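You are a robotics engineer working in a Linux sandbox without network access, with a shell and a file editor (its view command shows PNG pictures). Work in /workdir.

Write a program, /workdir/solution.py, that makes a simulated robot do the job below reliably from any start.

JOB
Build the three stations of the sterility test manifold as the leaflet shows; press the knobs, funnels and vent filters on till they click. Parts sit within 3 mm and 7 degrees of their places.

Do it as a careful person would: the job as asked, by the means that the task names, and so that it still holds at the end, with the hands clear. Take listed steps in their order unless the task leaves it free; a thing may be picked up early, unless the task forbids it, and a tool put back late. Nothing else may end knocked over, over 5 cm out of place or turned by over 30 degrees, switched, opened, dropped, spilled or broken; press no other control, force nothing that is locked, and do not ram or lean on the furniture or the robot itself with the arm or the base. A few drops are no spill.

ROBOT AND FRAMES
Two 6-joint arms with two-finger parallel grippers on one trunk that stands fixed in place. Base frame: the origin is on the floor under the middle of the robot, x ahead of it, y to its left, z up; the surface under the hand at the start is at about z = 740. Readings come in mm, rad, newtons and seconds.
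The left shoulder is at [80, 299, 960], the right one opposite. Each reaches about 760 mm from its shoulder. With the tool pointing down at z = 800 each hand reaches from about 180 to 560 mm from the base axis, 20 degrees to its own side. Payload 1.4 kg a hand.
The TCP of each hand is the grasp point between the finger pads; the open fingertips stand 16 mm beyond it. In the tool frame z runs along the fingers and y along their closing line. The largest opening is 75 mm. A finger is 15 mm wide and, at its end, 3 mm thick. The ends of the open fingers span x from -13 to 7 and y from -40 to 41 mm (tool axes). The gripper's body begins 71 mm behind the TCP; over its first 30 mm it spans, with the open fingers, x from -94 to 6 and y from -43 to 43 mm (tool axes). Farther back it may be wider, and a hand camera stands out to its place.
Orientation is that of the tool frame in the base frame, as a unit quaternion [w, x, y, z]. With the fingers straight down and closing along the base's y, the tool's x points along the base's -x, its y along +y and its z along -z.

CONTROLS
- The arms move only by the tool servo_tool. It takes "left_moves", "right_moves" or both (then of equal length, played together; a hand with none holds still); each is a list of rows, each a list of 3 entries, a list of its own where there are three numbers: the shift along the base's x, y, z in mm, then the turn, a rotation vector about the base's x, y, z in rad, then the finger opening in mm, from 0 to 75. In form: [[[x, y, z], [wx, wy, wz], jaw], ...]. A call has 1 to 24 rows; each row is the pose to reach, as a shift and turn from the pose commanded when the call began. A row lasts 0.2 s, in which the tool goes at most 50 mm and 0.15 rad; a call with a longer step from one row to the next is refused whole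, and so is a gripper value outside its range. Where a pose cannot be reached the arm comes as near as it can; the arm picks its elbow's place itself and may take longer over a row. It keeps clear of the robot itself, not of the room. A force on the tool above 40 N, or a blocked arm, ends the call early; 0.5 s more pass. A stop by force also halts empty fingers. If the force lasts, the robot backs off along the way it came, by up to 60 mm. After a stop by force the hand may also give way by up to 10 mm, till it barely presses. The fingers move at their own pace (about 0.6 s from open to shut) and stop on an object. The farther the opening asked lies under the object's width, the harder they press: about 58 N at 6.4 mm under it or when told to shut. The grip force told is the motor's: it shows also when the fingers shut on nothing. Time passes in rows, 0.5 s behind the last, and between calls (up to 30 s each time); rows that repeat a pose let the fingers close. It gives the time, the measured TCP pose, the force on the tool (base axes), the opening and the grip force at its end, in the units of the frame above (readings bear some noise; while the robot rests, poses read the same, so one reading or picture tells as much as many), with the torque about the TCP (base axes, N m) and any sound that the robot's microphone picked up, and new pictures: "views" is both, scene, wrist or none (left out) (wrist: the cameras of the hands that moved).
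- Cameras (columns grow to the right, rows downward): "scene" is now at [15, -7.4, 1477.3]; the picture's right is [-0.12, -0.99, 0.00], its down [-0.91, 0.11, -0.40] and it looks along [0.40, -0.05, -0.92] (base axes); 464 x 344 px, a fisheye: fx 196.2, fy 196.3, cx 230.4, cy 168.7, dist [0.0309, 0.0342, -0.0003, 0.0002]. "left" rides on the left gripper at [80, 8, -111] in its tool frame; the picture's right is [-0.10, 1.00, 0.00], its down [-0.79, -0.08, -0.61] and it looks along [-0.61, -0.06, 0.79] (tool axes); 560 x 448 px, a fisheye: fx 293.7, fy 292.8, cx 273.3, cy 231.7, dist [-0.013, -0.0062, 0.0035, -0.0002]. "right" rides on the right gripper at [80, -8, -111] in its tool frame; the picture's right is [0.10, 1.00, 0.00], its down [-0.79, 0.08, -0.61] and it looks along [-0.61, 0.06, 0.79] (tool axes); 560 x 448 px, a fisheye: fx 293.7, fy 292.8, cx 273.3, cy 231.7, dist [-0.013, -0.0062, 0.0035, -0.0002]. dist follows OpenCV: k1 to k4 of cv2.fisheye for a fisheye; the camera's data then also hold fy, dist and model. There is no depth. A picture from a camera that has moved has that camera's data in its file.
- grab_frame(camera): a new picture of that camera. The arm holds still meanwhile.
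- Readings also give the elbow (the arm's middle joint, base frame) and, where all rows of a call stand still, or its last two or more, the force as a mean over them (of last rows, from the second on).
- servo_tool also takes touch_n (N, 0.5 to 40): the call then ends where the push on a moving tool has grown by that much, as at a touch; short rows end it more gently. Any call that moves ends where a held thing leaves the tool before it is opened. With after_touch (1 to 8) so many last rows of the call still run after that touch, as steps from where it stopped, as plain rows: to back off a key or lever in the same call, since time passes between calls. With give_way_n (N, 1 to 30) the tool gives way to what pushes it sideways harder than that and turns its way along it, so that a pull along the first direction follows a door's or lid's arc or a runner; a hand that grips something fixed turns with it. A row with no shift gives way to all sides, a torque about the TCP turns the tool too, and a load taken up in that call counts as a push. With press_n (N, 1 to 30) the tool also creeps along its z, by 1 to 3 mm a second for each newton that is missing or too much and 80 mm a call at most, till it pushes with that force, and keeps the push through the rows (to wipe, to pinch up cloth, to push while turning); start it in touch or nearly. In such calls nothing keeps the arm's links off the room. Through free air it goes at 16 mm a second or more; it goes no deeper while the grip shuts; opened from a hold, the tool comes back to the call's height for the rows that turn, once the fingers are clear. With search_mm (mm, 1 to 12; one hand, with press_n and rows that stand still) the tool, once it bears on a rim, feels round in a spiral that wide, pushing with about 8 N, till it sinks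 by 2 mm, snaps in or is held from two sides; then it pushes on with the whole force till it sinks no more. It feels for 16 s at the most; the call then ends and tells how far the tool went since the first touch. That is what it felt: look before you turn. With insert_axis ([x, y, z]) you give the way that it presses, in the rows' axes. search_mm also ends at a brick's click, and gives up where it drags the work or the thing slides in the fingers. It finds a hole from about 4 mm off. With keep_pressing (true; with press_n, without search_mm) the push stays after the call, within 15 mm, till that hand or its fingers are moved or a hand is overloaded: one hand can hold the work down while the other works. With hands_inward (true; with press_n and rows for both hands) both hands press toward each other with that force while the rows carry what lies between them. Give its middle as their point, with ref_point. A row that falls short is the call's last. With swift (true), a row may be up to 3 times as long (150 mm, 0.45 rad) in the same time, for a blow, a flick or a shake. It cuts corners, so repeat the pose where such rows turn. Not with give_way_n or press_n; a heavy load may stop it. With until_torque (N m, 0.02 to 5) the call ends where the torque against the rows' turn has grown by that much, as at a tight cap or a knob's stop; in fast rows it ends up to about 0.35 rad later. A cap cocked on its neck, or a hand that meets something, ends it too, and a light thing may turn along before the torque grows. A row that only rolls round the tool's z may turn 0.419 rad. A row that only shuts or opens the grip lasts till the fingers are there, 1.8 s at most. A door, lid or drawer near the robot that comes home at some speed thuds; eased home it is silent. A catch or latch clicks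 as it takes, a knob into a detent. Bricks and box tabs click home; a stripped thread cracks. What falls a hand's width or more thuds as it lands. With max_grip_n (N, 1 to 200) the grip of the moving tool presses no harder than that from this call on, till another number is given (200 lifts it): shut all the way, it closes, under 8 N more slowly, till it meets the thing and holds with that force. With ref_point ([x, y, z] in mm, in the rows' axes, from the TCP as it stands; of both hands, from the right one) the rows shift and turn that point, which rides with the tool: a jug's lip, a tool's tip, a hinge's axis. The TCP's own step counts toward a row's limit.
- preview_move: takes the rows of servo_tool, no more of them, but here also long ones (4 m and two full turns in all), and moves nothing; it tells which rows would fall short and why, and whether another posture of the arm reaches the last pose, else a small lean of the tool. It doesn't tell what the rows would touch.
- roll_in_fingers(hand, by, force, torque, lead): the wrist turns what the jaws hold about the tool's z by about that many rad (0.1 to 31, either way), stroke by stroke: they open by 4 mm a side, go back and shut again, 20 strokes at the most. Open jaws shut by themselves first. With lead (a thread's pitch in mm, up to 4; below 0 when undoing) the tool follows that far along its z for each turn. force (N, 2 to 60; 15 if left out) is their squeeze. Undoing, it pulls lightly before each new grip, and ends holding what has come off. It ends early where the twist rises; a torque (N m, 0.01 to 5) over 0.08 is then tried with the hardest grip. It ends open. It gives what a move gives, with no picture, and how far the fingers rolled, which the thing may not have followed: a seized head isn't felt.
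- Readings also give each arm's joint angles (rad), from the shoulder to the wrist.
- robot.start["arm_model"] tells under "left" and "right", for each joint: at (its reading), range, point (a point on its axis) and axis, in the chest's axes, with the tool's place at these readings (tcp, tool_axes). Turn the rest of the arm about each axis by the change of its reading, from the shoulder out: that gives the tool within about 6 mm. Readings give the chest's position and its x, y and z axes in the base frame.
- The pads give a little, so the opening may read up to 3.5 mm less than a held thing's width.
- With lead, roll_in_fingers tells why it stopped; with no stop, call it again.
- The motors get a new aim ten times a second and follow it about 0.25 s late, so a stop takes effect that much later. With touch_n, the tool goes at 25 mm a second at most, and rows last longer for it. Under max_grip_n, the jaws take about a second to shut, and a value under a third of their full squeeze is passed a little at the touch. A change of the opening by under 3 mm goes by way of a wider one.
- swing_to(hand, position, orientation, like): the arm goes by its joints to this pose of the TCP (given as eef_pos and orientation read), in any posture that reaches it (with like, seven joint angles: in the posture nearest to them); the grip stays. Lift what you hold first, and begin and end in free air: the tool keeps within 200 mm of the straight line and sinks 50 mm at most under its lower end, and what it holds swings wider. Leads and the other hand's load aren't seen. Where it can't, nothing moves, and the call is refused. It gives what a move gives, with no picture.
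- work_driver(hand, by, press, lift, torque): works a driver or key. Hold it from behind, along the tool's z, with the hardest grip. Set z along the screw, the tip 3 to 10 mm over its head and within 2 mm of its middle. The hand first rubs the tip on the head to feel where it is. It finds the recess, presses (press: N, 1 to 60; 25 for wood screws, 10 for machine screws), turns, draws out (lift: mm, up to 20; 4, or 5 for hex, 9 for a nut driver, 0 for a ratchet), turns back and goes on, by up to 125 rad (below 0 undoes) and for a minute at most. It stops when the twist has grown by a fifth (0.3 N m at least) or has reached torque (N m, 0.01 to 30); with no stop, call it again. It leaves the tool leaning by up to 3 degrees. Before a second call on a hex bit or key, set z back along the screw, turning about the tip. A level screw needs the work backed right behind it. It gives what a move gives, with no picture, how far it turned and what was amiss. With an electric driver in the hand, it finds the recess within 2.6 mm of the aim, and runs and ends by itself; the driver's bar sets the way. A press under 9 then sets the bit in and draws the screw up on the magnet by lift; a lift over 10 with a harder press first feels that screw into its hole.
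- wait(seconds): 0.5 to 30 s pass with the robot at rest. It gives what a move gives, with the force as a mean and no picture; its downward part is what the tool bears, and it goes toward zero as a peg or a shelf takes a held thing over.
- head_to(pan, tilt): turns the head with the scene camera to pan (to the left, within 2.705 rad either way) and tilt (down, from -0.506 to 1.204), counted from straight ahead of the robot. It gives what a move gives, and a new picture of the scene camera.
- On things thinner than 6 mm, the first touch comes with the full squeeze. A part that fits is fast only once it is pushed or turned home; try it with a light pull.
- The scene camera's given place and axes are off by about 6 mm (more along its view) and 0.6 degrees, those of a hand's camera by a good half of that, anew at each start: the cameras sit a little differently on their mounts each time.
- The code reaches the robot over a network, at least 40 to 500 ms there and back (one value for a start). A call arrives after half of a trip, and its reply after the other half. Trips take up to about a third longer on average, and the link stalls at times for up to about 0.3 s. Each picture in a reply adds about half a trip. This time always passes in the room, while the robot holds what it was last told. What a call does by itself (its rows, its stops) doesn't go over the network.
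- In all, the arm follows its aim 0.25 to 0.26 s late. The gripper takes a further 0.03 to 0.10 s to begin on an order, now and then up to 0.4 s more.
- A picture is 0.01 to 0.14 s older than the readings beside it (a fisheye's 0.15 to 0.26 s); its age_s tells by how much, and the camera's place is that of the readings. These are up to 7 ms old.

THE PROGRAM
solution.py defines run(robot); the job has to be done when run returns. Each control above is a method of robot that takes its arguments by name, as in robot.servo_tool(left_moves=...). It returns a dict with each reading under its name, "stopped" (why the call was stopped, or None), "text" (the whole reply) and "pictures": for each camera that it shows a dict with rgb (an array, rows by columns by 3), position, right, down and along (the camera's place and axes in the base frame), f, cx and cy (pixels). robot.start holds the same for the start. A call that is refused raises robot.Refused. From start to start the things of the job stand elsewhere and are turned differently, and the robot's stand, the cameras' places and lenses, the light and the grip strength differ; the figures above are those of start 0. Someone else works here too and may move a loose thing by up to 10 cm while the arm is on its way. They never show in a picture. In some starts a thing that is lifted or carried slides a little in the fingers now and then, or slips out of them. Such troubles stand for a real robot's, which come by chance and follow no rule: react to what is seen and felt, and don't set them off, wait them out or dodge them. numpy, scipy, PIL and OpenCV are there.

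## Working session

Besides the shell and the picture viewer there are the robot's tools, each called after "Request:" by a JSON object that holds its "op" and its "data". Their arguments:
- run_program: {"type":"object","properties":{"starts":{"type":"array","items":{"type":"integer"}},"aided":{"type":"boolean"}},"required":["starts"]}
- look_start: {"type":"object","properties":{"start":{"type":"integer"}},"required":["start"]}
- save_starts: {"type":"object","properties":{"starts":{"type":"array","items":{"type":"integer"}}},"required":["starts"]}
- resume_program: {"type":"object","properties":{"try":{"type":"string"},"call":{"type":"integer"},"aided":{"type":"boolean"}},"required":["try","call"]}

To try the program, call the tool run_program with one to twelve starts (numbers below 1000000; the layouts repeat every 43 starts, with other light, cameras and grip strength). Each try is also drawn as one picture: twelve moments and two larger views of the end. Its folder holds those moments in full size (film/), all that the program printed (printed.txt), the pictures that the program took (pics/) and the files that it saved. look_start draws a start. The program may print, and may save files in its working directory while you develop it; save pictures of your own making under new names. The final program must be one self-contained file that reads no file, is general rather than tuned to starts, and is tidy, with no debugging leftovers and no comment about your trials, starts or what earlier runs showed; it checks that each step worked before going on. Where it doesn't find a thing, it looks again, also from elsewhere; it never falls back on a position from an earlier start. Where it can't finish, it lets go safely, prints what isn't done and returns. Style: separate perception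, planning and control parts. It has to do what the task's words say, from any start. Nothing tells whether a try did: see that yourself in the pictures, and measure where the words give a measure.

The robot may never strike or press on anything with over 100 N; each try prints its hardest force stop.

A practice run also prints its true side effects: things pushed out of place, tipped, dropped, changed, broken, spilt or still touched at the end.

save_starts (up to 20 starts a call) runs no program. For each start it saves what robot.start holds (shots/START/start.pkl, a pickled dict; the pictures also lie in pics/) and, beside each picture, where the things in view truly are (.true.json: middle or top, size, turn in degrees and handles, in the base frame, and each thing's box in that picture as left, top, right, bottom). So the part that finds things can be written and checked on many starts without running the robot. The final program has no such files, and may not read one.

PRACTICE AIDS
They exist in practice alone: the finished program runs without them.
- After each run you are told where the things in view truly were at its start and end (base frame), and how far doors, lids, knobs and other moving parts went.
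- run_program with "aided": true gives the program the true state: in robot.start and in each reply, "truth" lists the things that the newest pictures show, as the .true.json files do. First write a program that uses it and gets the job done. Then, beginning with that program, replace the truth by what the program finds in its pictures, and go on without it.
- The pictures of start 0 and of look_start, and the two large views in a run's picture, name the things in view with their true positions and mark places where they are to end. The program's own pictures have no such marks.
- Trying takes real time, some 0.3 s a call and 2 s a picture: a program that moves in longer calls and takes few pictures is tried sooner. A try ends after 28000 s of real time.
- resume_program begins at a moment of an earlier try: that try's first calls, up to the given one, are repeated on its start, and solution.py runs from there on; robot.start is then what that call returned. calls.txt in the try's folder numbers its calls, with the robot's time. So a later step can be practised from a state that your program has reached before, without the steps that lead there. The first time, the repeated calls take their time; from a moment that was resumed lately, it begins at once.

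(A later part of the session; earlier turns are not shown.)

```bash
cd /workdir/dev; cat src/f_world.py src/g_plan.py | head -c 29500
```

```text
# ======================================================================================
# Perception: what stands where
# ======================================================================================


class World:
    """Where the things are, with a Kalman filter over the arms' errors and the landmarks' places."""

    def __init__(self, arms):
        self.arms = arms
        self.landmarks = [Body(shape, pose()) for shape in (MANIFOLD, *BOARDS.values())]
        self.manifold, *self.boards = self.landmarks
        self.scenery, self.loose, self.mounted, self.stale = [], [], [], True
        sizes = np.r_[Arm.ERROR_SIZES.ravel(), Arm.ERROR_SIZES.ravel()]
        self.covariance = np.diag(np.r_[sizes, np.zeros(9)] ** 2)
        self.drift = np.diag(np.r_[0.03 * sizes, [0.3, 0.3, 0.1 * DEG] * 3] ** 2)

    def seated(self, kind, station):
        return Part(kind, self.manifold.pose @ pose(None, (station, *kind.seat)), station)

    def free_seats(self, kind):
        return [self.seated(kind, station) for station in STATIONS if (kind, station) not in self.mounted
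                and (kind not in SITS_ON or (SITS_ON[kind], station) in self.mounted)]

    def next_kind(self):
        return next((kind for kind in KINDS if self.free_seats(kind)), None)

    def built(self):
        return [self.manifold] + [self.seated(*seat) for seat in self.mounted]

    def things(self):
        return self.built() + self.boards + self.scenery + self.loose

    def on_table(self, points, margin=0.0):
        local = points - (self.boards[0].place + self.boards[1].place) / 2
        return (np.abs(local[..., 0] - 90) < 310 - margin) & (np.abs(local[..., 1]) < 600 - margin)

    def floor(self, point):
        """The spot on the table, a board or the manifold's block that lies under a point."""
        tops = [body.shape.hulls[0][5, 3] for body in self.landmarks if body.distance(np.r_[point[:2], TABLE + 3]) < 0]
        return np.r_[point[:2], TABLE + max(tops, default=0)]

    def columns(self, owner):
        """Where the errors of an arm or the place of a landmark lie in the filter's state."""
        if owner in self.arms:
            return 48 * self.arms.index(owner) + np.arange(48)
        return 96 + 3 * self.landmarks.index(owner) + np.arange(3)

    def put(self, landmark, at):
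        """Takes a rough new pose for a landmark and forgets its old one."""
        columns = self.columns(landmark)
        landmark.pose = pose(rot(np.arctan2(at[1, 0], at[0, 0]) * UP), (*at[:2, 3], TABLE))
        self.covariance[columns] = self.covariance[:, columns] = 0
        self.covariance[columns, columns] = np.array([8, 8, 1.5 * DEG]) ** 2

    def take_overview(self, view, least):
        """Finds the large things in a picture of the scene camera and says whether all fit at least so well."""
        fits = [locate(view, assembly_shape(self.mounted), range(250, 700, 100), range(-200, 201, 100), range(0, 360, 5))]
        fits += [locate(view, BOARDS[name], range(300, 700, 100), (side * 230, side * 330), range(-12, 13, 3))
                 for name, side in SIDE.items()]
        fits.append(locate(view, LEAFLET, range(500, 900, 80), range(-160, 161, 80), range(-21, 22, 3)))
        note("overview", [(round(fit.score, 2), fit.free.place) for fit in fits])  #D
        if min(fit.score for fit in fits) < least:
            return False
        for landmark, fit in zip(self.landmarks, fits):
            self.put(landmark, fit.free.pose)
        self.scenery = [fits[-1].free, *find_cloths(view, self.boards[0].place[0] + 220)]
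        return True

    def take_survey(self, views, any_tilt):
        """Registers the hands' views of the table and finds the loose parts in them anew."""
        before, self.loose, self.stale = self.loose, [], False
        for view in 2 * sorted(views, key=lambda view: -len(Outline(view, self.manifold))):
            self.register(view, self.landmarks)
        leaflet = self.scenery[0]
        leaflet.pose[2, 3] = TABLE
        Fit(leaflet, spread((8, 8, 0), (0, 0, 2 * DEG)), views, [leaflet], self.built()).refine((6, 4, 2.5, 1.5))
        searches = [(BASE, BASE.rests), (MEMBRANE, MEMBRANE.rests), (VENT, VENT.rests), (FUNNEL, (0,)), (LID, (0,)),
                    (KNOB, KNOB.rests), (FUNNEL, FUNNEL.rests), (LID, LID.rests)]
        for kind, tilts in searches + [(kind, (22, 60, 120)) for kind in KINDS if any_tilt]:
            if self.lacking(kind):
                hints = [part for part in before if part.kind is kind and part not in self.loose]
                self.loose += find_parts(views, kind, tilts, self, hints)[:self.lacking(kind)]

    def lacking(self, kind):
        return len(STATIONS) - sum(part.kind is kind for part in self.built()[1:] + self.loose)

    def due(self):
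        """The loose parts that may be mounted next; one that lies on the manifold comes first."""
        parts = [part for part in self.loose if part.kind is self.next_kind()]
        return [part for part in parts if self.floor(part.centre)[2] > TABLE + 20][:1] or parts

    def review(self, view, target):
        """Fits a target and the loose parts round it anew to a close view, and looks for those that are gone."""
        self.register(view, self.landmarks)
        for part in [part for part in self.loose if norm(part.centre - target.centre) < 120]:
            others = [other for other in self.built() + self.loose if other is not part]
            if part is not target and view.sees(apply(part.pose, part.shape.points), others).mean() < 0.85:
                continue
            mark = refit(view, part, self.things(), (5, 5, 3), 7 * DEG).score * likeness(view, part)
            if mark < 0.36 or (part is target and (mark < 0.48 or part.tilt > 20 * DEG)):
                self.loose.remove(part)
                found = find_parts([view], part.kind, part.kind.rests, self, [part])[:1]
                self.loose += found
                self.stale |= not found

    def sighted(self, view, kind, station):
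        """A part as it sits once mounted, going by where the view shows the part under it."""
        seat = self.seated(kind, station)
        if kind in SITS_ON:
            built = self.built()
            support = built[1 + self.mounted.index((SITS_ON[kind], station))]
            fit = refit(view, support, built, (1.2, 1.2, 0.6), 0.6 * DEG)
            seat.pose = support.pose @ inv(fit.prior) @ seat.pose
        return seat

    def inspect(self, view, kind, station, slack):
        """The part that a view shows at a seat, if any, and whether it sits home to within a slack."""
        self.register(view, [self.manifold])
        seat = self.sighted(view, kind, station)
        part = Part(kind, seat.pose)
        others = [thing for thing, place in zip(self.built(), [None, *self.mounted]) if place != (kind, station)]
        if refit(view, part, others, 2, 3 * DEG).score * likeness(view, part) < 0.38:
            return None, False
        off, tilt = part.centre - seat.centre, angle_between(part.axis, seat.axis)
        return part, norm(off[:2]) < slack and off[2] + kind.radius * tilt < slack and tilt < 6 * DEG

    def register(self, view, landmarks):
        """Fits a hand's view to landmarks, learns from the result, and returns those that it found."""
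        play = self.columns(view.arm)[-6:]
        self.covariance += self.drift
        self.covariance[play] = self.covariance[:, play] = view.arm.errors[-1] = 0
        self.covariance[play, play] = Arm.ERROR_SIZES[-1] ** 2
        view.pose = view.arm.tool(view.joints) @ view.arm.camera
        return [landmark for landmark in landmarks if self.match(view, landmark)]

    def match(self, view, landmark):
        arm, place = view.arm, self.columns(landmark)
        slopes = np.zeros((6, len(self.covariance)))
        slopes[:, self.columns(arm)] = arm.error_slopes(view.joints, view.eye)
        slopes[:, place] = -np.c_[np.eye(6)[:, :2], np.r_[np.cross(UP, view.eye - landmark.place), UP]]
        built, firm = self.built(), [landmark]
        if landmark is self.manifold:
            firm += [part for part in built[1:] if part.kind in (KNOB, BASE, FUNNEL)]
        fit = Fit(view, slopes @ self.covariance @ slopes.T, [view], firm, built + self.loose)
        if norm(landmark.place - view.eye) > 480 or sum(map(len, fit.outlines())) < 0.2 * len(landmark.shape.points):
            return False
        fit.search()
        note(f"register {shape_name(landmark.shape)} pic {view.number} score {fit.score:.2f} n {fit.count} surprise {fit.surprise():.1f}", tw(twist_between(fit.prior, view.pose)))  #D
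        if fit.score < 0.42 or fit.surprise() > 40:
            view.pose = fit.prior
            return False
        gain = self.covariance @ slopes.T @ np.linalg.inv(fit.prior_covariance)
        change = gain @ twist_between(fit.prior, view.pose)
        self.covariance -= gain @ (fit.prior_covariance - fit.covariance) @ gain.T
        seen_from = inv(landmark.pose) @ view.pose
        for each in self.arms:
            each.errors += change[self.columns(each)].reshape(8, 6)
        for each in self.landmarks:
            each.pose = nudged(each.pose, np.insert(change[self.columns(each)], 2, [0, 0, 0]))
        view.pose = landmark.pose @ seen_from
        arm.errors[-1] += twist_between(pose(), inv(arm.tool(view.joints)) @ view.pose @ inv(arm.camera))
        return True
# ======================================================================================
# Planning: grasps and paths
# ======================================================================================

LEANS = np.arange(-180, 180, 7.5) * DEG
TURNS = np.array([pose(rot(angle * UP)) for angle in np.arange(0, 360, 8) * DEG])
APPROACH = 45.0
ROBOT = Body(Shape(tubes=[(0, 0, 0, 1600, 70, 0), (60, 300, 0, 1000, 85, 0), (60, -300, 0, 1000, 85, 0)],
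                   hulls=[box_hull((-400, -520, 0), (150, 520, 860))]), pose())


def hand_balls(opening):
    """Balls (x, y, z, radius) in the tool frame that fill the fingers, the gripper and its camera."""
    balls = [(x, y, -93, 23) for x in (-72, -44, -16) for y in (-22, 22)]
    balls += [(-44, 0, -130, 38), (-44, 0, -175, 45), (-44, 0, -240, 45)]
    balls += [(x, 0, -122, 10) for x in (10, 28, 46, 64)] + [(87, y, -120, 13.5) for y in (-9, 9)]
    balls += [(-93, y, -70, 4) for y in (-39, -13, 13, 39)]
    for z, radius, back, count in ((14.4, 1.6, -6, 3), (8, 1.8, -10, 4), (0, 2.5, -15, 4), (-12, 3.6, -21, 4),
                                   (-25, 6, -27, 3), (-41, 9, -35, 3), (-59, 12, -45, 3)):
        balls += [(x, side * (opening / 2 + radius), z, radius)
                  for x in np.linspace(back, 6.3 - radius, count) for side in (-1, 1)]
    return np.array(balls)


def load_balls(kind, grip):
    """Balls in the tool frame that fill a held part."""
    balls = []
    for _, _, z0, z1, outer, _ in kind.shape.tubes:
        radius = min(outer, (z1 - z0) / 2, 8)
        balls += [(*apply(grip, ((outer - radius) * np.cos(a), (outer - radius) * np.sin(a), z)), radius)
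                  for a in np.arange(0, 6.2, 20 / outer) for z in {z0 + radius, z1 - radius}]
    return np.array(balls)


def clearance(poses, balls, obstacles):
    """For each tool pose, how far the balls stay from the table and the obstacles, up to 30 mm."""
    centres = poses[:, None, :3, 3] + balls[:, :3] @ poses[:, :3, :3].transpose(0, 2, 1)
    gaps = np.minimum((centres[..., 2] - TABLE - balls[:, 3]).min(1), 30)
    extent = norm(balls[:, :3]) + balls[:, 3]
    for body in obstacles:
        away = body.distance(poses[:, :3, 3])
        for group in (extent < 45, (extent >= 45) & (extent < 110), extent >= 110):
            near = np.flatnonzero(away - extent[group].max() < gaps)
            if len(near):
                gap = body.distance(centres[np.ix_(near, group)]) - balls[group, 3]
                gaps[near] = np.minimum(gaps[near], gap.min(1))
    return gaps


def opening_for(kind):
    return 2 * kind.radius + 13


def grasp(kind, lean, short=0.0):
    """The tool's pose in a part's frame, with the fingers leaning from the part's axis and pinching short of it."""
    height = kind.middle + (kind.hold - kind.middle) * np.clip(2 * np.cos(lean), -1, 1) * (0.6 if short else 1)
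    return pose(facing(0, lean), (-short * np.sign(lean), 0, height)) @ pose(None, (1 - 3 * np.sin(2 * lean), 0, -11))


def backed_off(poses, distance):
    """Tool poses drawn back upward in the plane between the fingers."""
    closing, moved = poses[..., :3, 1], poses.copy()
    moved[..., :3, 3] += distance * unit(UP - closing[..., 2:] * closing)
    return moved


def rate_poses(arm, poses, opening, obstacles, raised=0.0):
    """A cost for taking or leaving a part with the tool at each pose; infinite where it cannot be done."""
    shape, poses = poses.shape[:-2], poses.reshape(-1, 4, 4)
    joints = arm.solve_roughly(poses)
    leeway = np.minimum(arm.leeway(joints), arm.leeway(arm.solve_roughly(backed_off(poses, APPROACH))))
    slant = np.arccos(np.clip(-poses[:, 2, 2], -1, 1))
    costs = (3 * np.exp(-np.maximum(leeway, 0) / 0.15) + 0.25 * joints[:, 5] ** 2 + (slant / (40 * DEG)) ** 4
             + 3 * poses[:, 2, 1] ** 2)
    costs[(leeway < 0.05) | (slant > 70 * DEG)] = np.inf
    balls = hand_balls(opening)
    for distance, weight in ((raised, 1.5), (raised + 8, 5), (APPROACH, 2)):
        alive = np.flatnonzero(costs < np.inf)
        if len(alive):
            gaps = clearance(backed_off(poses[alive], distance), balls, obstacles)
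            costs[alive] += np.where(gaps < 0.5, np.inf, weight * np.exp(-np.maximum(gaps, 0) / 5))
    return costs.reshape(shape)


def poses_around(part, grasps):
    """The tool poses for each grasp, turned to every side round the part's axis."""
    return pose(turn_onto(UP, part.axis), part.place) @ TURNS @ np.array(grasps)[:, None]


def find_path(arm, start, end, balls, obstacles):
    """Joint waypoints from start to end that rise as far as it takes to stay clear."""
    def raised(joints, height):
        tool = shifted(arm.as_read(joints), max(0, height - arm.as_read(joints)[2, 3]) * UP)
        inward = unit((arm.links[0] - tool[:3, 3]) * [1, 1, 0])
        tries = arm.solve_as_read(np.array([shifted(tool, pull * inward) for pull in (0, 15, 30, 60, 90, 130, -30, -60)]))
        return next((each for each in tries if arm.leeway(each) > 0.004), joints)

    best, lowest = (-np.inf, None), min(arm.as_read(joints)[2, 3] for joints in (start, end))
    if norm((arm.as_read(end) - arm.as_read(start))[:2, 3]) > 120:
        lowest = max(lowest, TABLE + 85 + (balls[:, 2] + balls[:, 3]).max())
    midway = arm.solve_as_read(pose(facing(0, 15 * DEG), arm.links[0] + (380, 0, 0)))
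    midway[0] = (start[0] + end[0]) / 2
    for detour, rise in itertools.product(([], [midway]), (0, 30, 60, 90, 120, 160, 200)):
        way = np.array([start, raised(start, lowest + rise), *detour, raised(end, lowest + rise), end])
        steps = np.vstack([np.linspace(a, b, int(np.abs(b - a).max() / 0.04) + 2) for a, b in zip(way, way[1:])])
        poses = np.array([arm.tool(joints) for joints in steps])
        gaps = clearance(poses, balls, obstacles)
        gone = np.r_[0, np.cumsum(norm(np.diff(poses[:, :3, 3], axis=0)))]
        wanted = np.minimum(22, np.minimum(gaps[0] + 0.1 * gone, gaps[-1] + 0.1 * (gone[-1] - gone)) - 3)
        spare = (gaps - wanted).min()
        if spare >= 0:
            return way
        if spare > best[0] + 1:
            best = (spare, way)
    note("no clear path", best[0])  #D
    return best[1]


@dataclass
class Choice:
    """A way to take a part, or to leave the held one as that part stands: the arm and the tool's pose."""
    cost: float = np.inf
    arm: Arm = None
    part: Part = None
    tool: np.ndarray = None


def cheapest(choices):
    return min([Choice(), *choices], key=lambda choice: choice.cost)


class Planner:
    """Chooses how to get parts to their seats, by way of stops on the table where one grasp will not do."""

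    REGRIP = 4.0
    STOPS = np.array([(290, 0), (500, 0), (300, 200), (300, -200), (420, 420), (420, -420)])

    def __init__(self, world):
        self.world, self.dice = world, np.random.default_rng(0)
        self.vary(0)

    def vary(self, amount):
        """Favours grasps and shifts lookouts at random, so that what failed is not tried again and again."""
        self.whims = self.dice.uniform(0, amount, (len(self.world.arms), len(LEANS)))
        self.sidestep = self.dice.uniform(-1, 1, 3) * min(amount, 2) * [20, 20, 5]

    def obstacles(self, without=None):
        return [ROBOT] + [body for body in self.world.things() if body is not without]

    def lookout(self, arm, x, y, z, heading, lean):
        """The joint angles for the nearest free pose to one from which to look, or None."""
        wanted = pose(facing(arm.side * heading * DEG, lean * DEG), (x, arm.side * y, z) + self.sidestep)
        shifts = sorted(itertools.product((0, -30, -60, -90, -130, -170, 40), (0, 50 * arm.side), (0, 30, 60)), key=norm)
        poses = np.array([shifted(wanted, shift) for shift in shifts])
        free = (arm.leeway(arm.solve_roughly(poses)) > 0.02) & (clearance(poses, hand_balls(75), self.obstacles()) >= 28)
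        return arm.solve(poses[free.argmax()]) if free.any() else None

    def best_sides(self, arm, part, grasps, without=None, near=None, raised=0.0):
        """For each grasp, the cost and the tool pose of the best side from which to come at a part."""
        poses = poses_around(part, grasps)
        costs = rate_poses(arm, poses, opening_for(part.kind), self.obstacles(without), raised)
        if near is not None:
            costs += 2 * np.minimum(norm(arm.solve_roughly(backed_off(poses, APPROACH)) - near), 1)
        return costs.min(1), poses[np.arange(len(grasps)), costs.argmin(1)]

    def stops(self, kind, without):
        """The ways in which a part can be laid on the bare table."""
        spots = np.array(list(itertools.product(range(220, 620, 15), range(-480, 481, 15), [TABLE])))
        room = np.min([body.distance(spots + 3 * UP) for body in self.obstacles(without)], axis=0) - kind.radius
        crowding = np.where((room > 15) & self.world.on_table(spots, 50), 300 * np.exp(-room.clip(0) / 25), 1e4)
        chosen = {(crowding + norm(spots[:, :2] - stop)).argmin() for stop in self.STOPS}
        axes = directions([tilt for tilt in kind.rests if tilt <= 90], 45)
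        return [resting(kind, axis, spots[k]) for k in chosen if crowding[k] < 1e4 for axis in axes]

    def prospects(self, kind, stops, without):
        """The cost that is left for a part held by each arm in each grasp, and for one that lies at each stop."""
        grasps = [grasp(kind, lean) for lean in LEANS]
        costs = np.array([[self.best_sides(arm, part, grasps, without)[0] for arm in self.world.arms]
                          for part in stops + self.world.free_seats(kind)])
        at_stops, left = costs[:len(stops)], np.zeros(0)
        onward = 1.5 * costs[len(stops):].min(0) + 0.5 * ((LEANS - 15 * DEG) / (30 * DEG)).clip(-2, 2) ** 2
        for _ in range(3 if stops else 0):
            left = self.REGRIP + (at_stops + onward).min((1, 2))
            onward = np.minimum(onward, (at_stops + left[:, None, None]).min(0))
        return onward, left

    def picking(self, parts, arms, near=None):
        """The best way to take one of the parts; one at the edge of reach is pinched short."""
        kind, without = parts[0].kind, parts[0] if len(parts) == 1 else None
        takes, reach = [], 5 + kind.radius / 4
        for short, extra in itertools.product((0, reach / 2, reach), (0, -2.5 * DEG, 2.5 * DEG)):
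            grasps = [grasp(kind, lean + extra, short) for lean in LEANS]
            for arm, part in itertools.product(arms, parts):
                costs, poses = self.best_sides(arm, part, grasps, part, near)
                takes.append((arm, part, costs + 3 * (short / reach) ** 2, poses))
            least = min(costs.min() for _, _, costs, _ in takes)
            if least < 4:
                break

        def best(stops):
            onward, choices = self.prospects(kind, stops, without)[0] + self.whims, []
            for arm, part, costs, poses in takes:
                total = costs + onward[self.world.arms.index(arm)]
                choices.append(Choice(total.min(), arm, part, poses[total.argmin()]))
            return cheapest(choices)

        direct = best([])
        return direct if direct.cost <= least + self.REGRIP + 2 else best(self.stops(kind, without))

    def placing(self, arm, grip, ends, raised):
        """The best way to leave a held part at one of the ends, which come with the cost that is left there."""
        sides = [self.best_sides(arm, end, [inv(grip)], raised=raised) for end, _ in ends]
        return cheapest(Choice(costs[0] * (1 if end.station is None else 1.5) + left, arm, end, poses[0])
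                        for (end, left), (costs, poses) in zip(ends, sides))

    def delivery(self, arm, kind, grip, to_seat):
        """The best way to bring a held part to a seat or else to a stop, if need be with the fingers landing first."""
        direct = self.placing(arm, grip, [(seat, 0) for seat in self.world.free_seats(kind) if to_seat], 5)
        if direct.cost < self.REGRIP + 3:
            return direct
        stops = self.stops(kind, None)
        ends = list(zip(stops, np.minimum(self.prospects(kind, stops, None)[1], 100) + 1))
        choice = cheapest([direct, self.placing(arm, grip, ends, 2)])
        return choice if choice.cost < np.inf else self.placing(arm, grip, ends, 20)
```

```bash
cd /workdir/dev; cat src/d_arm.py src/e_detect.py devkit.py
```

```text
# ======================================================================================
# Planning: the arms' kinematics
# ======================================================================================

DOWN = np.diag([-1.0, 1.0, -1.0])


def facing(heading, lean):
    """The tool's orientation with the fingers leaning from straight down toward a heading."""
    return rot(heading * UP) @ rot([0, -lean, 0]) @ DOWN


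class Arm:
    """One arm as its motors read it, with the small errors by which the true hand differs from that.

    There is an error twist before each joint, one of the tool, and a last one for the play of the moment.
    """

    LINKS = np.array([(60, 300, 960), (20, 0, 0), (0, 0, 264), (-60, 0, 245), (0, 0, 74), (0, 0, 0),
                      (44, 0, 166.3), (0, 0, 0)])
    LOW = np.array([-2.58, -1.536, 0.45, -1.536, 0.035, -2.059])
    HIGH = np.array([2.58, 2.059, 3.054, 1.536, 3.107, 2.059])
    ZERO = np.array([0, 0, 0, 0, np.pi / 2, 0])
    ERROR_SIZES = np.array([(6.5, 6.5, 6.5, 0.45, 0.45, 0.3), (0.5, 0.5, 0.5, 0.15, 0.5, 0.15),
                            (0.5, 0.5, 1.5, 0.15, 0.35, 0.15), (0.5, 0.5, 1.5, 0.15, 2.6, 0.15),
                            (0.5, 0.5, 1.3, 1.3, 0.15, 0.15), (0.5, 0.5, 0.5, 0.15, 0.15, 1.9),
                            (1.0, 1.0, 1.0, 0.25, 0.25, 0.25), (0.9, 0.9, 0.9, 0.15, 0.15, 0.15)]
                           ) * [1, 1, 1, DEG, DEG, DEG]

    def __init__(self, name):
        self.name, self.side = name, SIDE[name]
        side = self.side
        self.links = self.LINKS * [1, side, 1]
        self.axes = np.array([(0, 0, -side), (0, 1, 0), (0, 1, 0), (0, 1, 0), (-side, 0, 0), (0, 0, -side)])
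        self.errors = np.zeros((8, 6))
        along = unit([-0.609, -0.06 * side, 0.791])
        down = unit(np.cross(along, [-0.098 * side, 0.995, 0]))
        self.camera = pose(np.c_[np.cross(down, along), down, along], [80.4, 8.2 * side, -111.1])

    def frames(self, joints, errors):
        """The frames in which the six joints turn, and the tool frame."""
        frame, found = pose(), []
        turns = np.vstack([self.axes * (joints - self.ZERO)[:, None], np.zeros((2, 3))])
        for link, error, turn in zip(self.links, errors, turns):
            found.append(frame @ pose(rot(error[3:]), link + error[:3]))
            frame = found[-1] @ pose(rot(turn))
        return found

    def as_read(self, joints):
        return self.frames(joints, 0 * self.errors)[-1]

    def tool(self, joints):
        return self.frames(joints, self.errors)[-1]

    def error_slopes(self, joints, point):
        """The twist of the hand about a point for a change of each error."""
        columns = []
        for frame in self.frames(joints, self.errors):
            axes = frame[:3, :3].T
            columns += [np.c_[axes, 0 * axes], np.c_[np.cross(axes, point - frame[:3, 3]), axes]]
        return np.vstack(columns).T

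    def jacobian(self, joints, point):
        return np.einsum("ijk,jk->ij", self.error_slopes(joints, point).reshape(6, 8, 6)[:, :6, 3:], self.axes)

    def solve_as_read(self, poses):
        """The joint angles of an error-free arm for any number of tool poses."""
        x, z = poses[..., :3, 0], poses[..., :3, 2]
        wrist = poses[..., :3, 3] - 44 * x - 166.3 * z - self.links[0]
        out = unit(wrist * [1, 1, 0])
        across = np.cross(UP, out)
        pitch = np.arctan2((z * out).sum(-1), z[..., 2]) % (2 * np.pi)
        swing = np.arcsin((z * across).sum(-1).clip(-1, 1))
        far, high = norm(wrist[..., :2]) - 74 * np.sin(pitch) - 20, wrist[..., 2] - 74 * np.cos(pitch)
        upper, fore = 264.0, np.hypot(245, 60)
        bend = np.arccos(((far ** 2 + high ** 2 - upper ** 2 - fore ** 2) / (2 * upper * fore)).clip(-1, 1))
        shoulder = np.arctan2(far, high) - np.arctan2(fore * np.sin(bend), upper + fore * np.cos(bend))
        elbow = bend + np.arctan2(60, 245)
        roll = np.arctan2((x * across).sum(-1), (poses[..., :3, 1] * across).sum(-1))
        return np.stack([-self.side * np.arctan2(out[..., 1], out[..., 0]), shoulder, elbow, pitch - shoulder - elbow,
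                         np.pi / 2 + self.side * swing, -self.side * roll], -1)

    def solve_roughly(self, poses):
        """The joint readings for any number of true tool poses, allowing for the largest errors only."""
        foot = pose(None, self.links[0]) @ inv(self.frames(self.ZERO, self.errors)[0])
        return self.solve_as_read(foot @ poses) - np.r_[0, (self.errors[1:6, 3:] * self.axes[1:]).sum(1)]

    def solve(self, goal):
        """The joint readings that bring the true tool to a pose, or as near as the joints allow."""
        joints, weights = self.within_limits(self.solve_roughly(goal)), np.repeat([1, 150], 3)
        for _ in range(3):
            now = self.tool(joints)
            joints = self.advance(joints, self.jacobian(joints, now[:3, 3]) * weights[:, None], twist_between(now, goal) * weights)
        return joints

    def advance(self, joints, slopes, change):
        """The joints after a step that makes a change; the others make up for one that meets its limit."""
        wanted = joints + np.linalg.lstsq(slopes, change, rcond=None)[0]
        allowed = self.within_limits(wanted.clip(joints - 0.2, joints + 0.2))
        rest = np.linalg.lstsq(slopes * (allowed == wanted), change - slopes @ (allowed - joints), rcond=None)[0]
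        return self.within_limits(allowed + rest.clip(-0.2, 0.2))

    def within_limits(self, joints):
        return np.clip(joints, self.LOW + 0.005, self.HIGH - 0.005)

    def leeway(self, joints):
        return np.minimum(joints - self.LOW, self.HIGH - joints).min(-1)
# ======================================================================================
# Perception: finding things
# ======================================================================================

GLARE = 0.4  # share of its darkness that a glossy black face keeps when it is seen head-on


def sweep(view, body, about, reach, width):
    """Shifts a body on its level to where its outline best meets the picture's edges, and says how well."""
    outline = Outline(view, body)
    if len(outline) < 20:
        return 0.0
    every, steps = len(outline) // 90 + 1, np.arange(-reach, reach + 1, width, dtype=np.float32)
    shifts = np.stack(np.meshgrid(steps, steps), -1).reshape(-1, 1, 2)
    pixels = outline.pixels[::every].astype(np.float32) + shifts
    marks = view.ridge_values(pixels, outline.normals[::every], width).mean(1)
    body.pose = shifted(body.pose, view.on_level(view.project(about) + shifts[marks.argmax(), 0], about[2]) - about)
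    return marks.max()


def locate(view, shape, xs, ys, yaws):
    """The best fit of a large thing that stands on the table, searched from a coarse grid of poses."""
    bodies = [Body(shape, pose(rot(yaw * DEG * UP), (x, y, TABLE))) for x, y, yaw in itertools.product(xs, ys, yaws)]
    bodies.sort(key=lambda body: -sweep(view, body, body.place, 14, 1))
    fits = [Fit(body, spread((8, 8, 3), (0, 0, 3 * DEG)), [view], [body]).refine((1.2, 0.8)) for body in bodies[:30]]
    return max(fits, key=lambda fit: fit.score)


def find_cloths(view, beyond):
    """The green and teal heaps at the back of the table, each as a prism."""
    red, green, blue = view.hues()
    mask = cv2.morphologyEx(((green - red > 0.13) & (blue - green < 0.1)).astype(np.uint8), cv2.MORPH_OPEN, np.ones((5, 5)))
    cloths = []
    for contour in cv2.findContours(mask, cv2.RETR_EXTERNAL, cv2.CHAIN_APPROX_SIMPLE)[0]:
        rim = view.on_level(cv2.approxPolyDP(cv2.convexHull(contour), 1, True)[:, 0], TABLE + 15)
        middle = rim.mean(0)
        if cv2.contourArea(contour) > 250 and beyond < middle[0] < beyond + 450:
            normals = unit(np.cross(np.roll(rim, 1, 0) - rim, UP))
            faces = np.c_[normals, (normals * (rim - middle)).sum(1)]
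            cloths.append(Body(Shape(hulls=[[*faces * np.sign(faces[:, 3:]), (0, 0, 1, 115)]]), pose(None, middle)))
    return cloths


def tints(view):
    """For each kind, a map that is over 1 where a pixel has a colour that the kind may have."""
    if view.tints is None:
        red, green, blue = view.hues()
        view.tints = {BASE: (blue - green) / 0.27, MEMBRANE: np.minimum((green - red) / 0.12, (green - blue) / 0.1),
                      VENT: (red - blue) / 0.28 * (red > green), FUNNEL: green + 2.2,
                      KNOB: green / -0.4 * (np.abs(blue - red) < 0.3),
                      LID: np.float32(2) * ((np.abs(blue - red) < 0.2) & (green - red < 0.12) & (green > -0.5))}
    return view.tints


def coloured(view, part, radius=0.9, rise=0.0, least=1.0):
    """The share of a circle round a part's axis that has the part's colour; sizes count in the part's radius."""
    a, kind = np.arange(0, 6.28, 0.2), part.kind
    circle = apply(part.pose, kind.radius * np.c_[radius * np.cos(a), radius * np.sin(a), rise + 0 * a] + kind.middle * UP)
    columns, rows = np.round(view.project(circle[view.sees(circle)])).astype(int).T
    if kind is KNOB and abs(part.axis @ unit(view.eye - part.centre)) > 0.8:
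        least *= GLARE
    return (tints(view)[kind][rows, columns] > least).mean() if len(rows) else 0.0


def likeness(view, part):
    """How well the colours suit a part, from 0 to 1. Membranes and vent filters are pale on top only."""
    suits = min(1, coloured(view, part) / part.kind.share)
    toward = part.axis @ unit(view.eye - part.centre)
    if part.kind in (MEMBRANE, VENT) and abs(toward) > 0.35:
        suits *= 1 - 0.35 * abs(coloured(view, part, 0.52, 0.33 * np.sign(toward), 2.0) - (toward < 0))
    return suits


def resting(kind, axis, spot):
    """A part with its axis along a direction that rests on a level surface with its centre over a spot."""
    _, _, z0, z1, outer, _ = kind.shape.tubes.T
    lowest = (np.minimum(z0 * axis[2], z1 * axis[2]) - outer * norm(axis[:2])).min()
    return Part(kind, pose(turn_onto(UP, axis), spot - kind.middle * axis * [1, 1, 0] - lowest * UP))


def directions(tilts, step=30):
    """Unit vectors all round at each tilt from upright; the angles are in degrees."""
    return [rot(heading * UP) @ rot([0, tilt * DEG, 0]) @ UP for tilt in tilts
            for heading in np.linspace(0, 2 * np.pi, int(360 / step * np.sin(tilt * DEG) + 1.01), endpoint=False)]


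def suspects(view, kind, tilts, world):
    """Rough poses at which one picture may show a part of a kind, each with a mark."""
    tile, found, things = 28, [], world.things()
    pixels = np.array(list(itertools.product(*(range(tile // 2, size, tile) for size in view.rgb.shape[1::-1]))))
    points = view.on_level(pixels, TABLE + kind.middle)
    share = cv2.blur((tints(view)[kind] > 1).astype(np.float32), (tile + 8,) * 2)[pixels[:, 1], pixels[:, 0]]
    points = points[(share > 0.03) & (norm(points - view.eye) < 450) & world.on_table(points)
                    & view.sees(points, world.scenery, -15)]
    spots = [world.floor(point) for point in points]
    spots += [seat.place + height * UP for seat in world.free_seats(kind) for height in (0, kind.depth)]
    for spot in spots:
        parts = [resting(kind, axis, spot) for axis in directions(tilts)]
        marks = [sweep(view, part, part.centre, tile // 2 + 2, 2) for part in parts]
        found += [(marks[k], parts[k]) for k in {0, *np.argsort(marks)[-2:]}
                  if marks[k] > 0.12 and coloured(view, parts[k]) > kind.share and stands_free(parts[k], things)]
    return found


def stands_free(part, things):
    return all(thing.distance(part.centre) > 0.15 * part.kind.radius for thing in things)


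def examine(part, views, things):
    """Fits a part to the views that show it and returns how well it fits and how much speaks for it."""
    things = [thing for thing in things if thing.distance(part.centre) < 150]
    near = [view for view in views if len(Outline(view, part, things)) > 30]
    near = sorted(near, key=lambda view: norm(view.eye - part.centre))[:5]
    Fit(part, wobble((5, 5, 4), 10 * DEG, part), near, [part], things).refine((3.0, 2.0, 1.2))
    scores, weights = [], []
    for view in near:
        twin = Part(part.kind, part.pose)
        fit = Fit(twin, wobble(1.2, 1 * DEG, twin), [view], [twin], things).refine((1.2, 0.8))
        scores.append(fit.score * likeness(view, twin))
        weights.append(fit.count * min(1, 250 / norm(view.eye - part.centre)) ** 2)
    score = np.dot(scores, weights) / (sum(weights) + 1e-9)
    return score, (score - 0.25) * np.sqrt(sum(weights)) * (1.1 if part.tilt < 60 * DEG else 1)


def find_parts(views, kind, tilts, world, hints=()):
    """The parts of a kind that the views show besides the known things, the surest first."""
    rough, things, found = list(hints), world.things(), []
    marked = [each for view in views for each in suspects(view, kind, tilts, world)]
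    for _, part in sorted(marked, key=lambda each: -each[0]):
        alike = [other for other in rough if norm(other.centre - part.centre) < 0.5 * kind.radius + 5]
        if len(alike) < 5 and len(rough) < 40 and all(angle_between(other.axis, part.axis) > 0.5 for other in alike):
            rough.append(part)
    judged = [(*examine(part, views, things), part) for part in rough]
    for score, evidence, part in sorted(judged, key=lambda each: -each[1]):
        part.score, part.evidence = score, evidence  #D
        if score > 0.4 and (evidence > 2 or part in hints) and stands_free(part, things) and all(
                norm(part.centre - other.centre) > 1.5 * kind.radius for other in found):
            found.append(part)
    DEV["judged"] = judged  #D
    note("found", kind.name, [f"{p.centre.round()} t{p.tilt / DEG:.0f} s{p.score:.2f} e{p.evidence:.1f}" for p in found[:4]])  #D
    return found


def refit(view, part, things, shift, tilt):
    """Fits a part that may have shifted and tilted by so much to a close view."""
    fit = Fit(part, wobble(shift, tilt, part), [view], [part], things).search()
    note(f"  refit {part.kind.name} pic {view.number} score {fit.score:.2f} like {likeness(view, part):.2f} n {fit.count} tilt {part.tilt / DEG:.1f}", part.place, tw(twist_between(fit.prior, part.pose)))  #D
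    return fit


def fit_camera(view, opening):
    """Finds how a hand's camera sits from where it sees the fingers, and says whether it saw them."""
    arm, screens = view.arm, view.screens
    view.pose, view.screens = arm.camera, []
    fit = Fit(view, spread(3, 0.3 * DEG), [view], [Body(gripper_shapes(arm.side, opening)[0], pose())]).search()
    note("fingers", arm.name, round(fit.score, 2), tw(twist_between(fit.prior, view.pose)))  #D
    if fit.score > 0.55:
        arm.camera = view.pose
    view.pose, view.screens = arm.tool(view.joints) @ arm.camera, screens
    return fit.score > 0.55


def fit_held(view, kind, grip, slip, things):
    """Fits a held part that may have slid between the pads by so much."""
    tool = view.pose @ inv(view.arm.camera)
    part, lever = Part(kind, tool @ grip), np.eye(6)
    lever[:3, 3:] = np.cross(np.eye(3), -kind.hold * part.axis).T
    axes = lever @ np.kron(np.eye(2), tool[:3, :3])
    covariance = axes @ spread((slip, 0.4, slip), np.array([0.5 + slip / 4, 2.5 * slip, 0.7]) * DEG) @ axes.T
    fit = Fit(part, covariance, [view], [part], things).search()
    note(f"  held pic {view.number} score {fit.score:.2f} n {fit.count} in tool", tw(np.kron(np.eye(2), tool[:3, :3]).T @ twist_between(fit.prior, part.pose)))  #D
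    return fit
# dev helpers, exec'd into the solution's namespace
import os, sys, time, pickle, json
cv2.setNumThreads(1)
np.set_printoptions(precision=2,suppress=True,linewidth=220)
DEV=dict(t=0,calls=0,t0=time.time(),f=None,truth=[],log=None)
DEV_COUNT=1
def tw(t): return np.asarray(t)*[1,1,1,57.3,57.3,57.3]
def note(*a):
    if DEV['f']: print(f"[{DEV['calls']} {DEV['t']:.0f}s]",*a,file=DEV['f'],flush=True)
    elif DEV.get('talk'): print(*a)
def dump(*r):
    if DEV['log']: pickle.dump(r,DEV['log']);DEV['log'].flush()
View.number=-1;View.width=75
class Spy:
    def __init__(s,robot):
        s.r=robot;s.start=robot.start;s.Refused=robot.Refused
        DEV['f']=open('dbg.txt','w');DEV['log']=open('log.pkl','wb');s.take(robot.start)
    def take(s,d):
        for t in d.get('truth',[]):
            DEV['truth']=[o for o in DEV['truth'] if o['name']!=t['name'] or norm(np.subtract(o['centre'],t['centre']))>15]+[t]
    def __getattr__(s,n):
        def call(**kw):
            d=getattr(s.r,n)(**kw);DEV['calls']+=1;DEV['t']=d.get('t',DEV['t']);s.take(d)
            dump('call',DEV['calls'],n,kw,{k:v for k,v in d.items() if k!='pictures'},time.time()-DEV['t0'],time.process_time())
            extra={k:v for k,v in d.items() if k not in s.start and 'mean' not in k and 'joints allow' not in k and k!='stops so far'}
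            if extra and n!='grab_frame': note('   EXTRA',extra)
            return d
        return call
def shape_name(sh): return next((k.name for k in KINDS if k.shape is sh),'manifold' if sh is MANIFOLD else next((n+' board' for n,b in BOARDS.items() if b is sh),'?'))
_search=Fit.search
def _logged(self,*a,**k):
    r=_search(self,*a,**k);v=self.views[0]
    dump('fit',dict(pic=v.number,hand=v.arm and v.arm.name,cam=v.pose,mount=v.arm and v.arm.camera,width=v.width,who=sys._getframe(1).f_code.co_name,score=self.score,count=self.count,prior=self.prior,cov=self.prior_covariance,joints=v.joints,
        bodies=[(shape_name(b.shape),b.pose) for b in self.bodies],others=[(shape_name(b.shape),b.pose) for b in self.others if b not in self.bodies],screens=[(shape_name(b.shape),b.pose) for b in v.screens]))
    return r
Fit.search=_logged
def truth_part(t):
    k=[k for k in KINDS if k.name==t['name']][0]
    return Part(k,pose(None,[*t['centre'][:2],t['centre'][2]-k.shape.tubes[:,3].max()/2]))

DEV['limit']=1700
def dev_go_on(): return DEV['t']<DEV['limit']
def keep_view(view,hand): view.number=DEV['calls'];view.width=hand.width;dump('view',view.number,hand.name,hand.joints,hand.width)
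def world_state(w): return ([(a.errors.copy(),a.camera) for a in w.arms],[b.pose for b in w.landmarks],[(b.shape.hulls,b.pose) for b in w.scenery],[(p.kind.name,p.pose) for p in w.loose],[(k.name,s) for k,s in w.mounted])
def keep_world(w): dump('world',DEV['calls'],world_state(w))
def polar(hand,v):
    r=unit((hand.tool[:3,3]-hand.arm.links[0])*[1,1,0]);return np.array([v@r,v@np.cross(hand.arm.side*UP,r),v[2]])
def force_of(self):
    torques=(self.aim-self.joints)*self.STIFFNESS;weights=1/(self.FRICTION*self.STIFFNESS+150)
    slopes=self.arm.jacobian(self.joints,apply(self.tool,(0,0,15)))[:3].T
    return np.linalg.lstsq(slopes*weights[:,None],torques*weights,rcond=None)[0].round(1)
_step=Job.step
def _kept(self): keep_world(self.world);return _step(self)
Job.step=_kept
```

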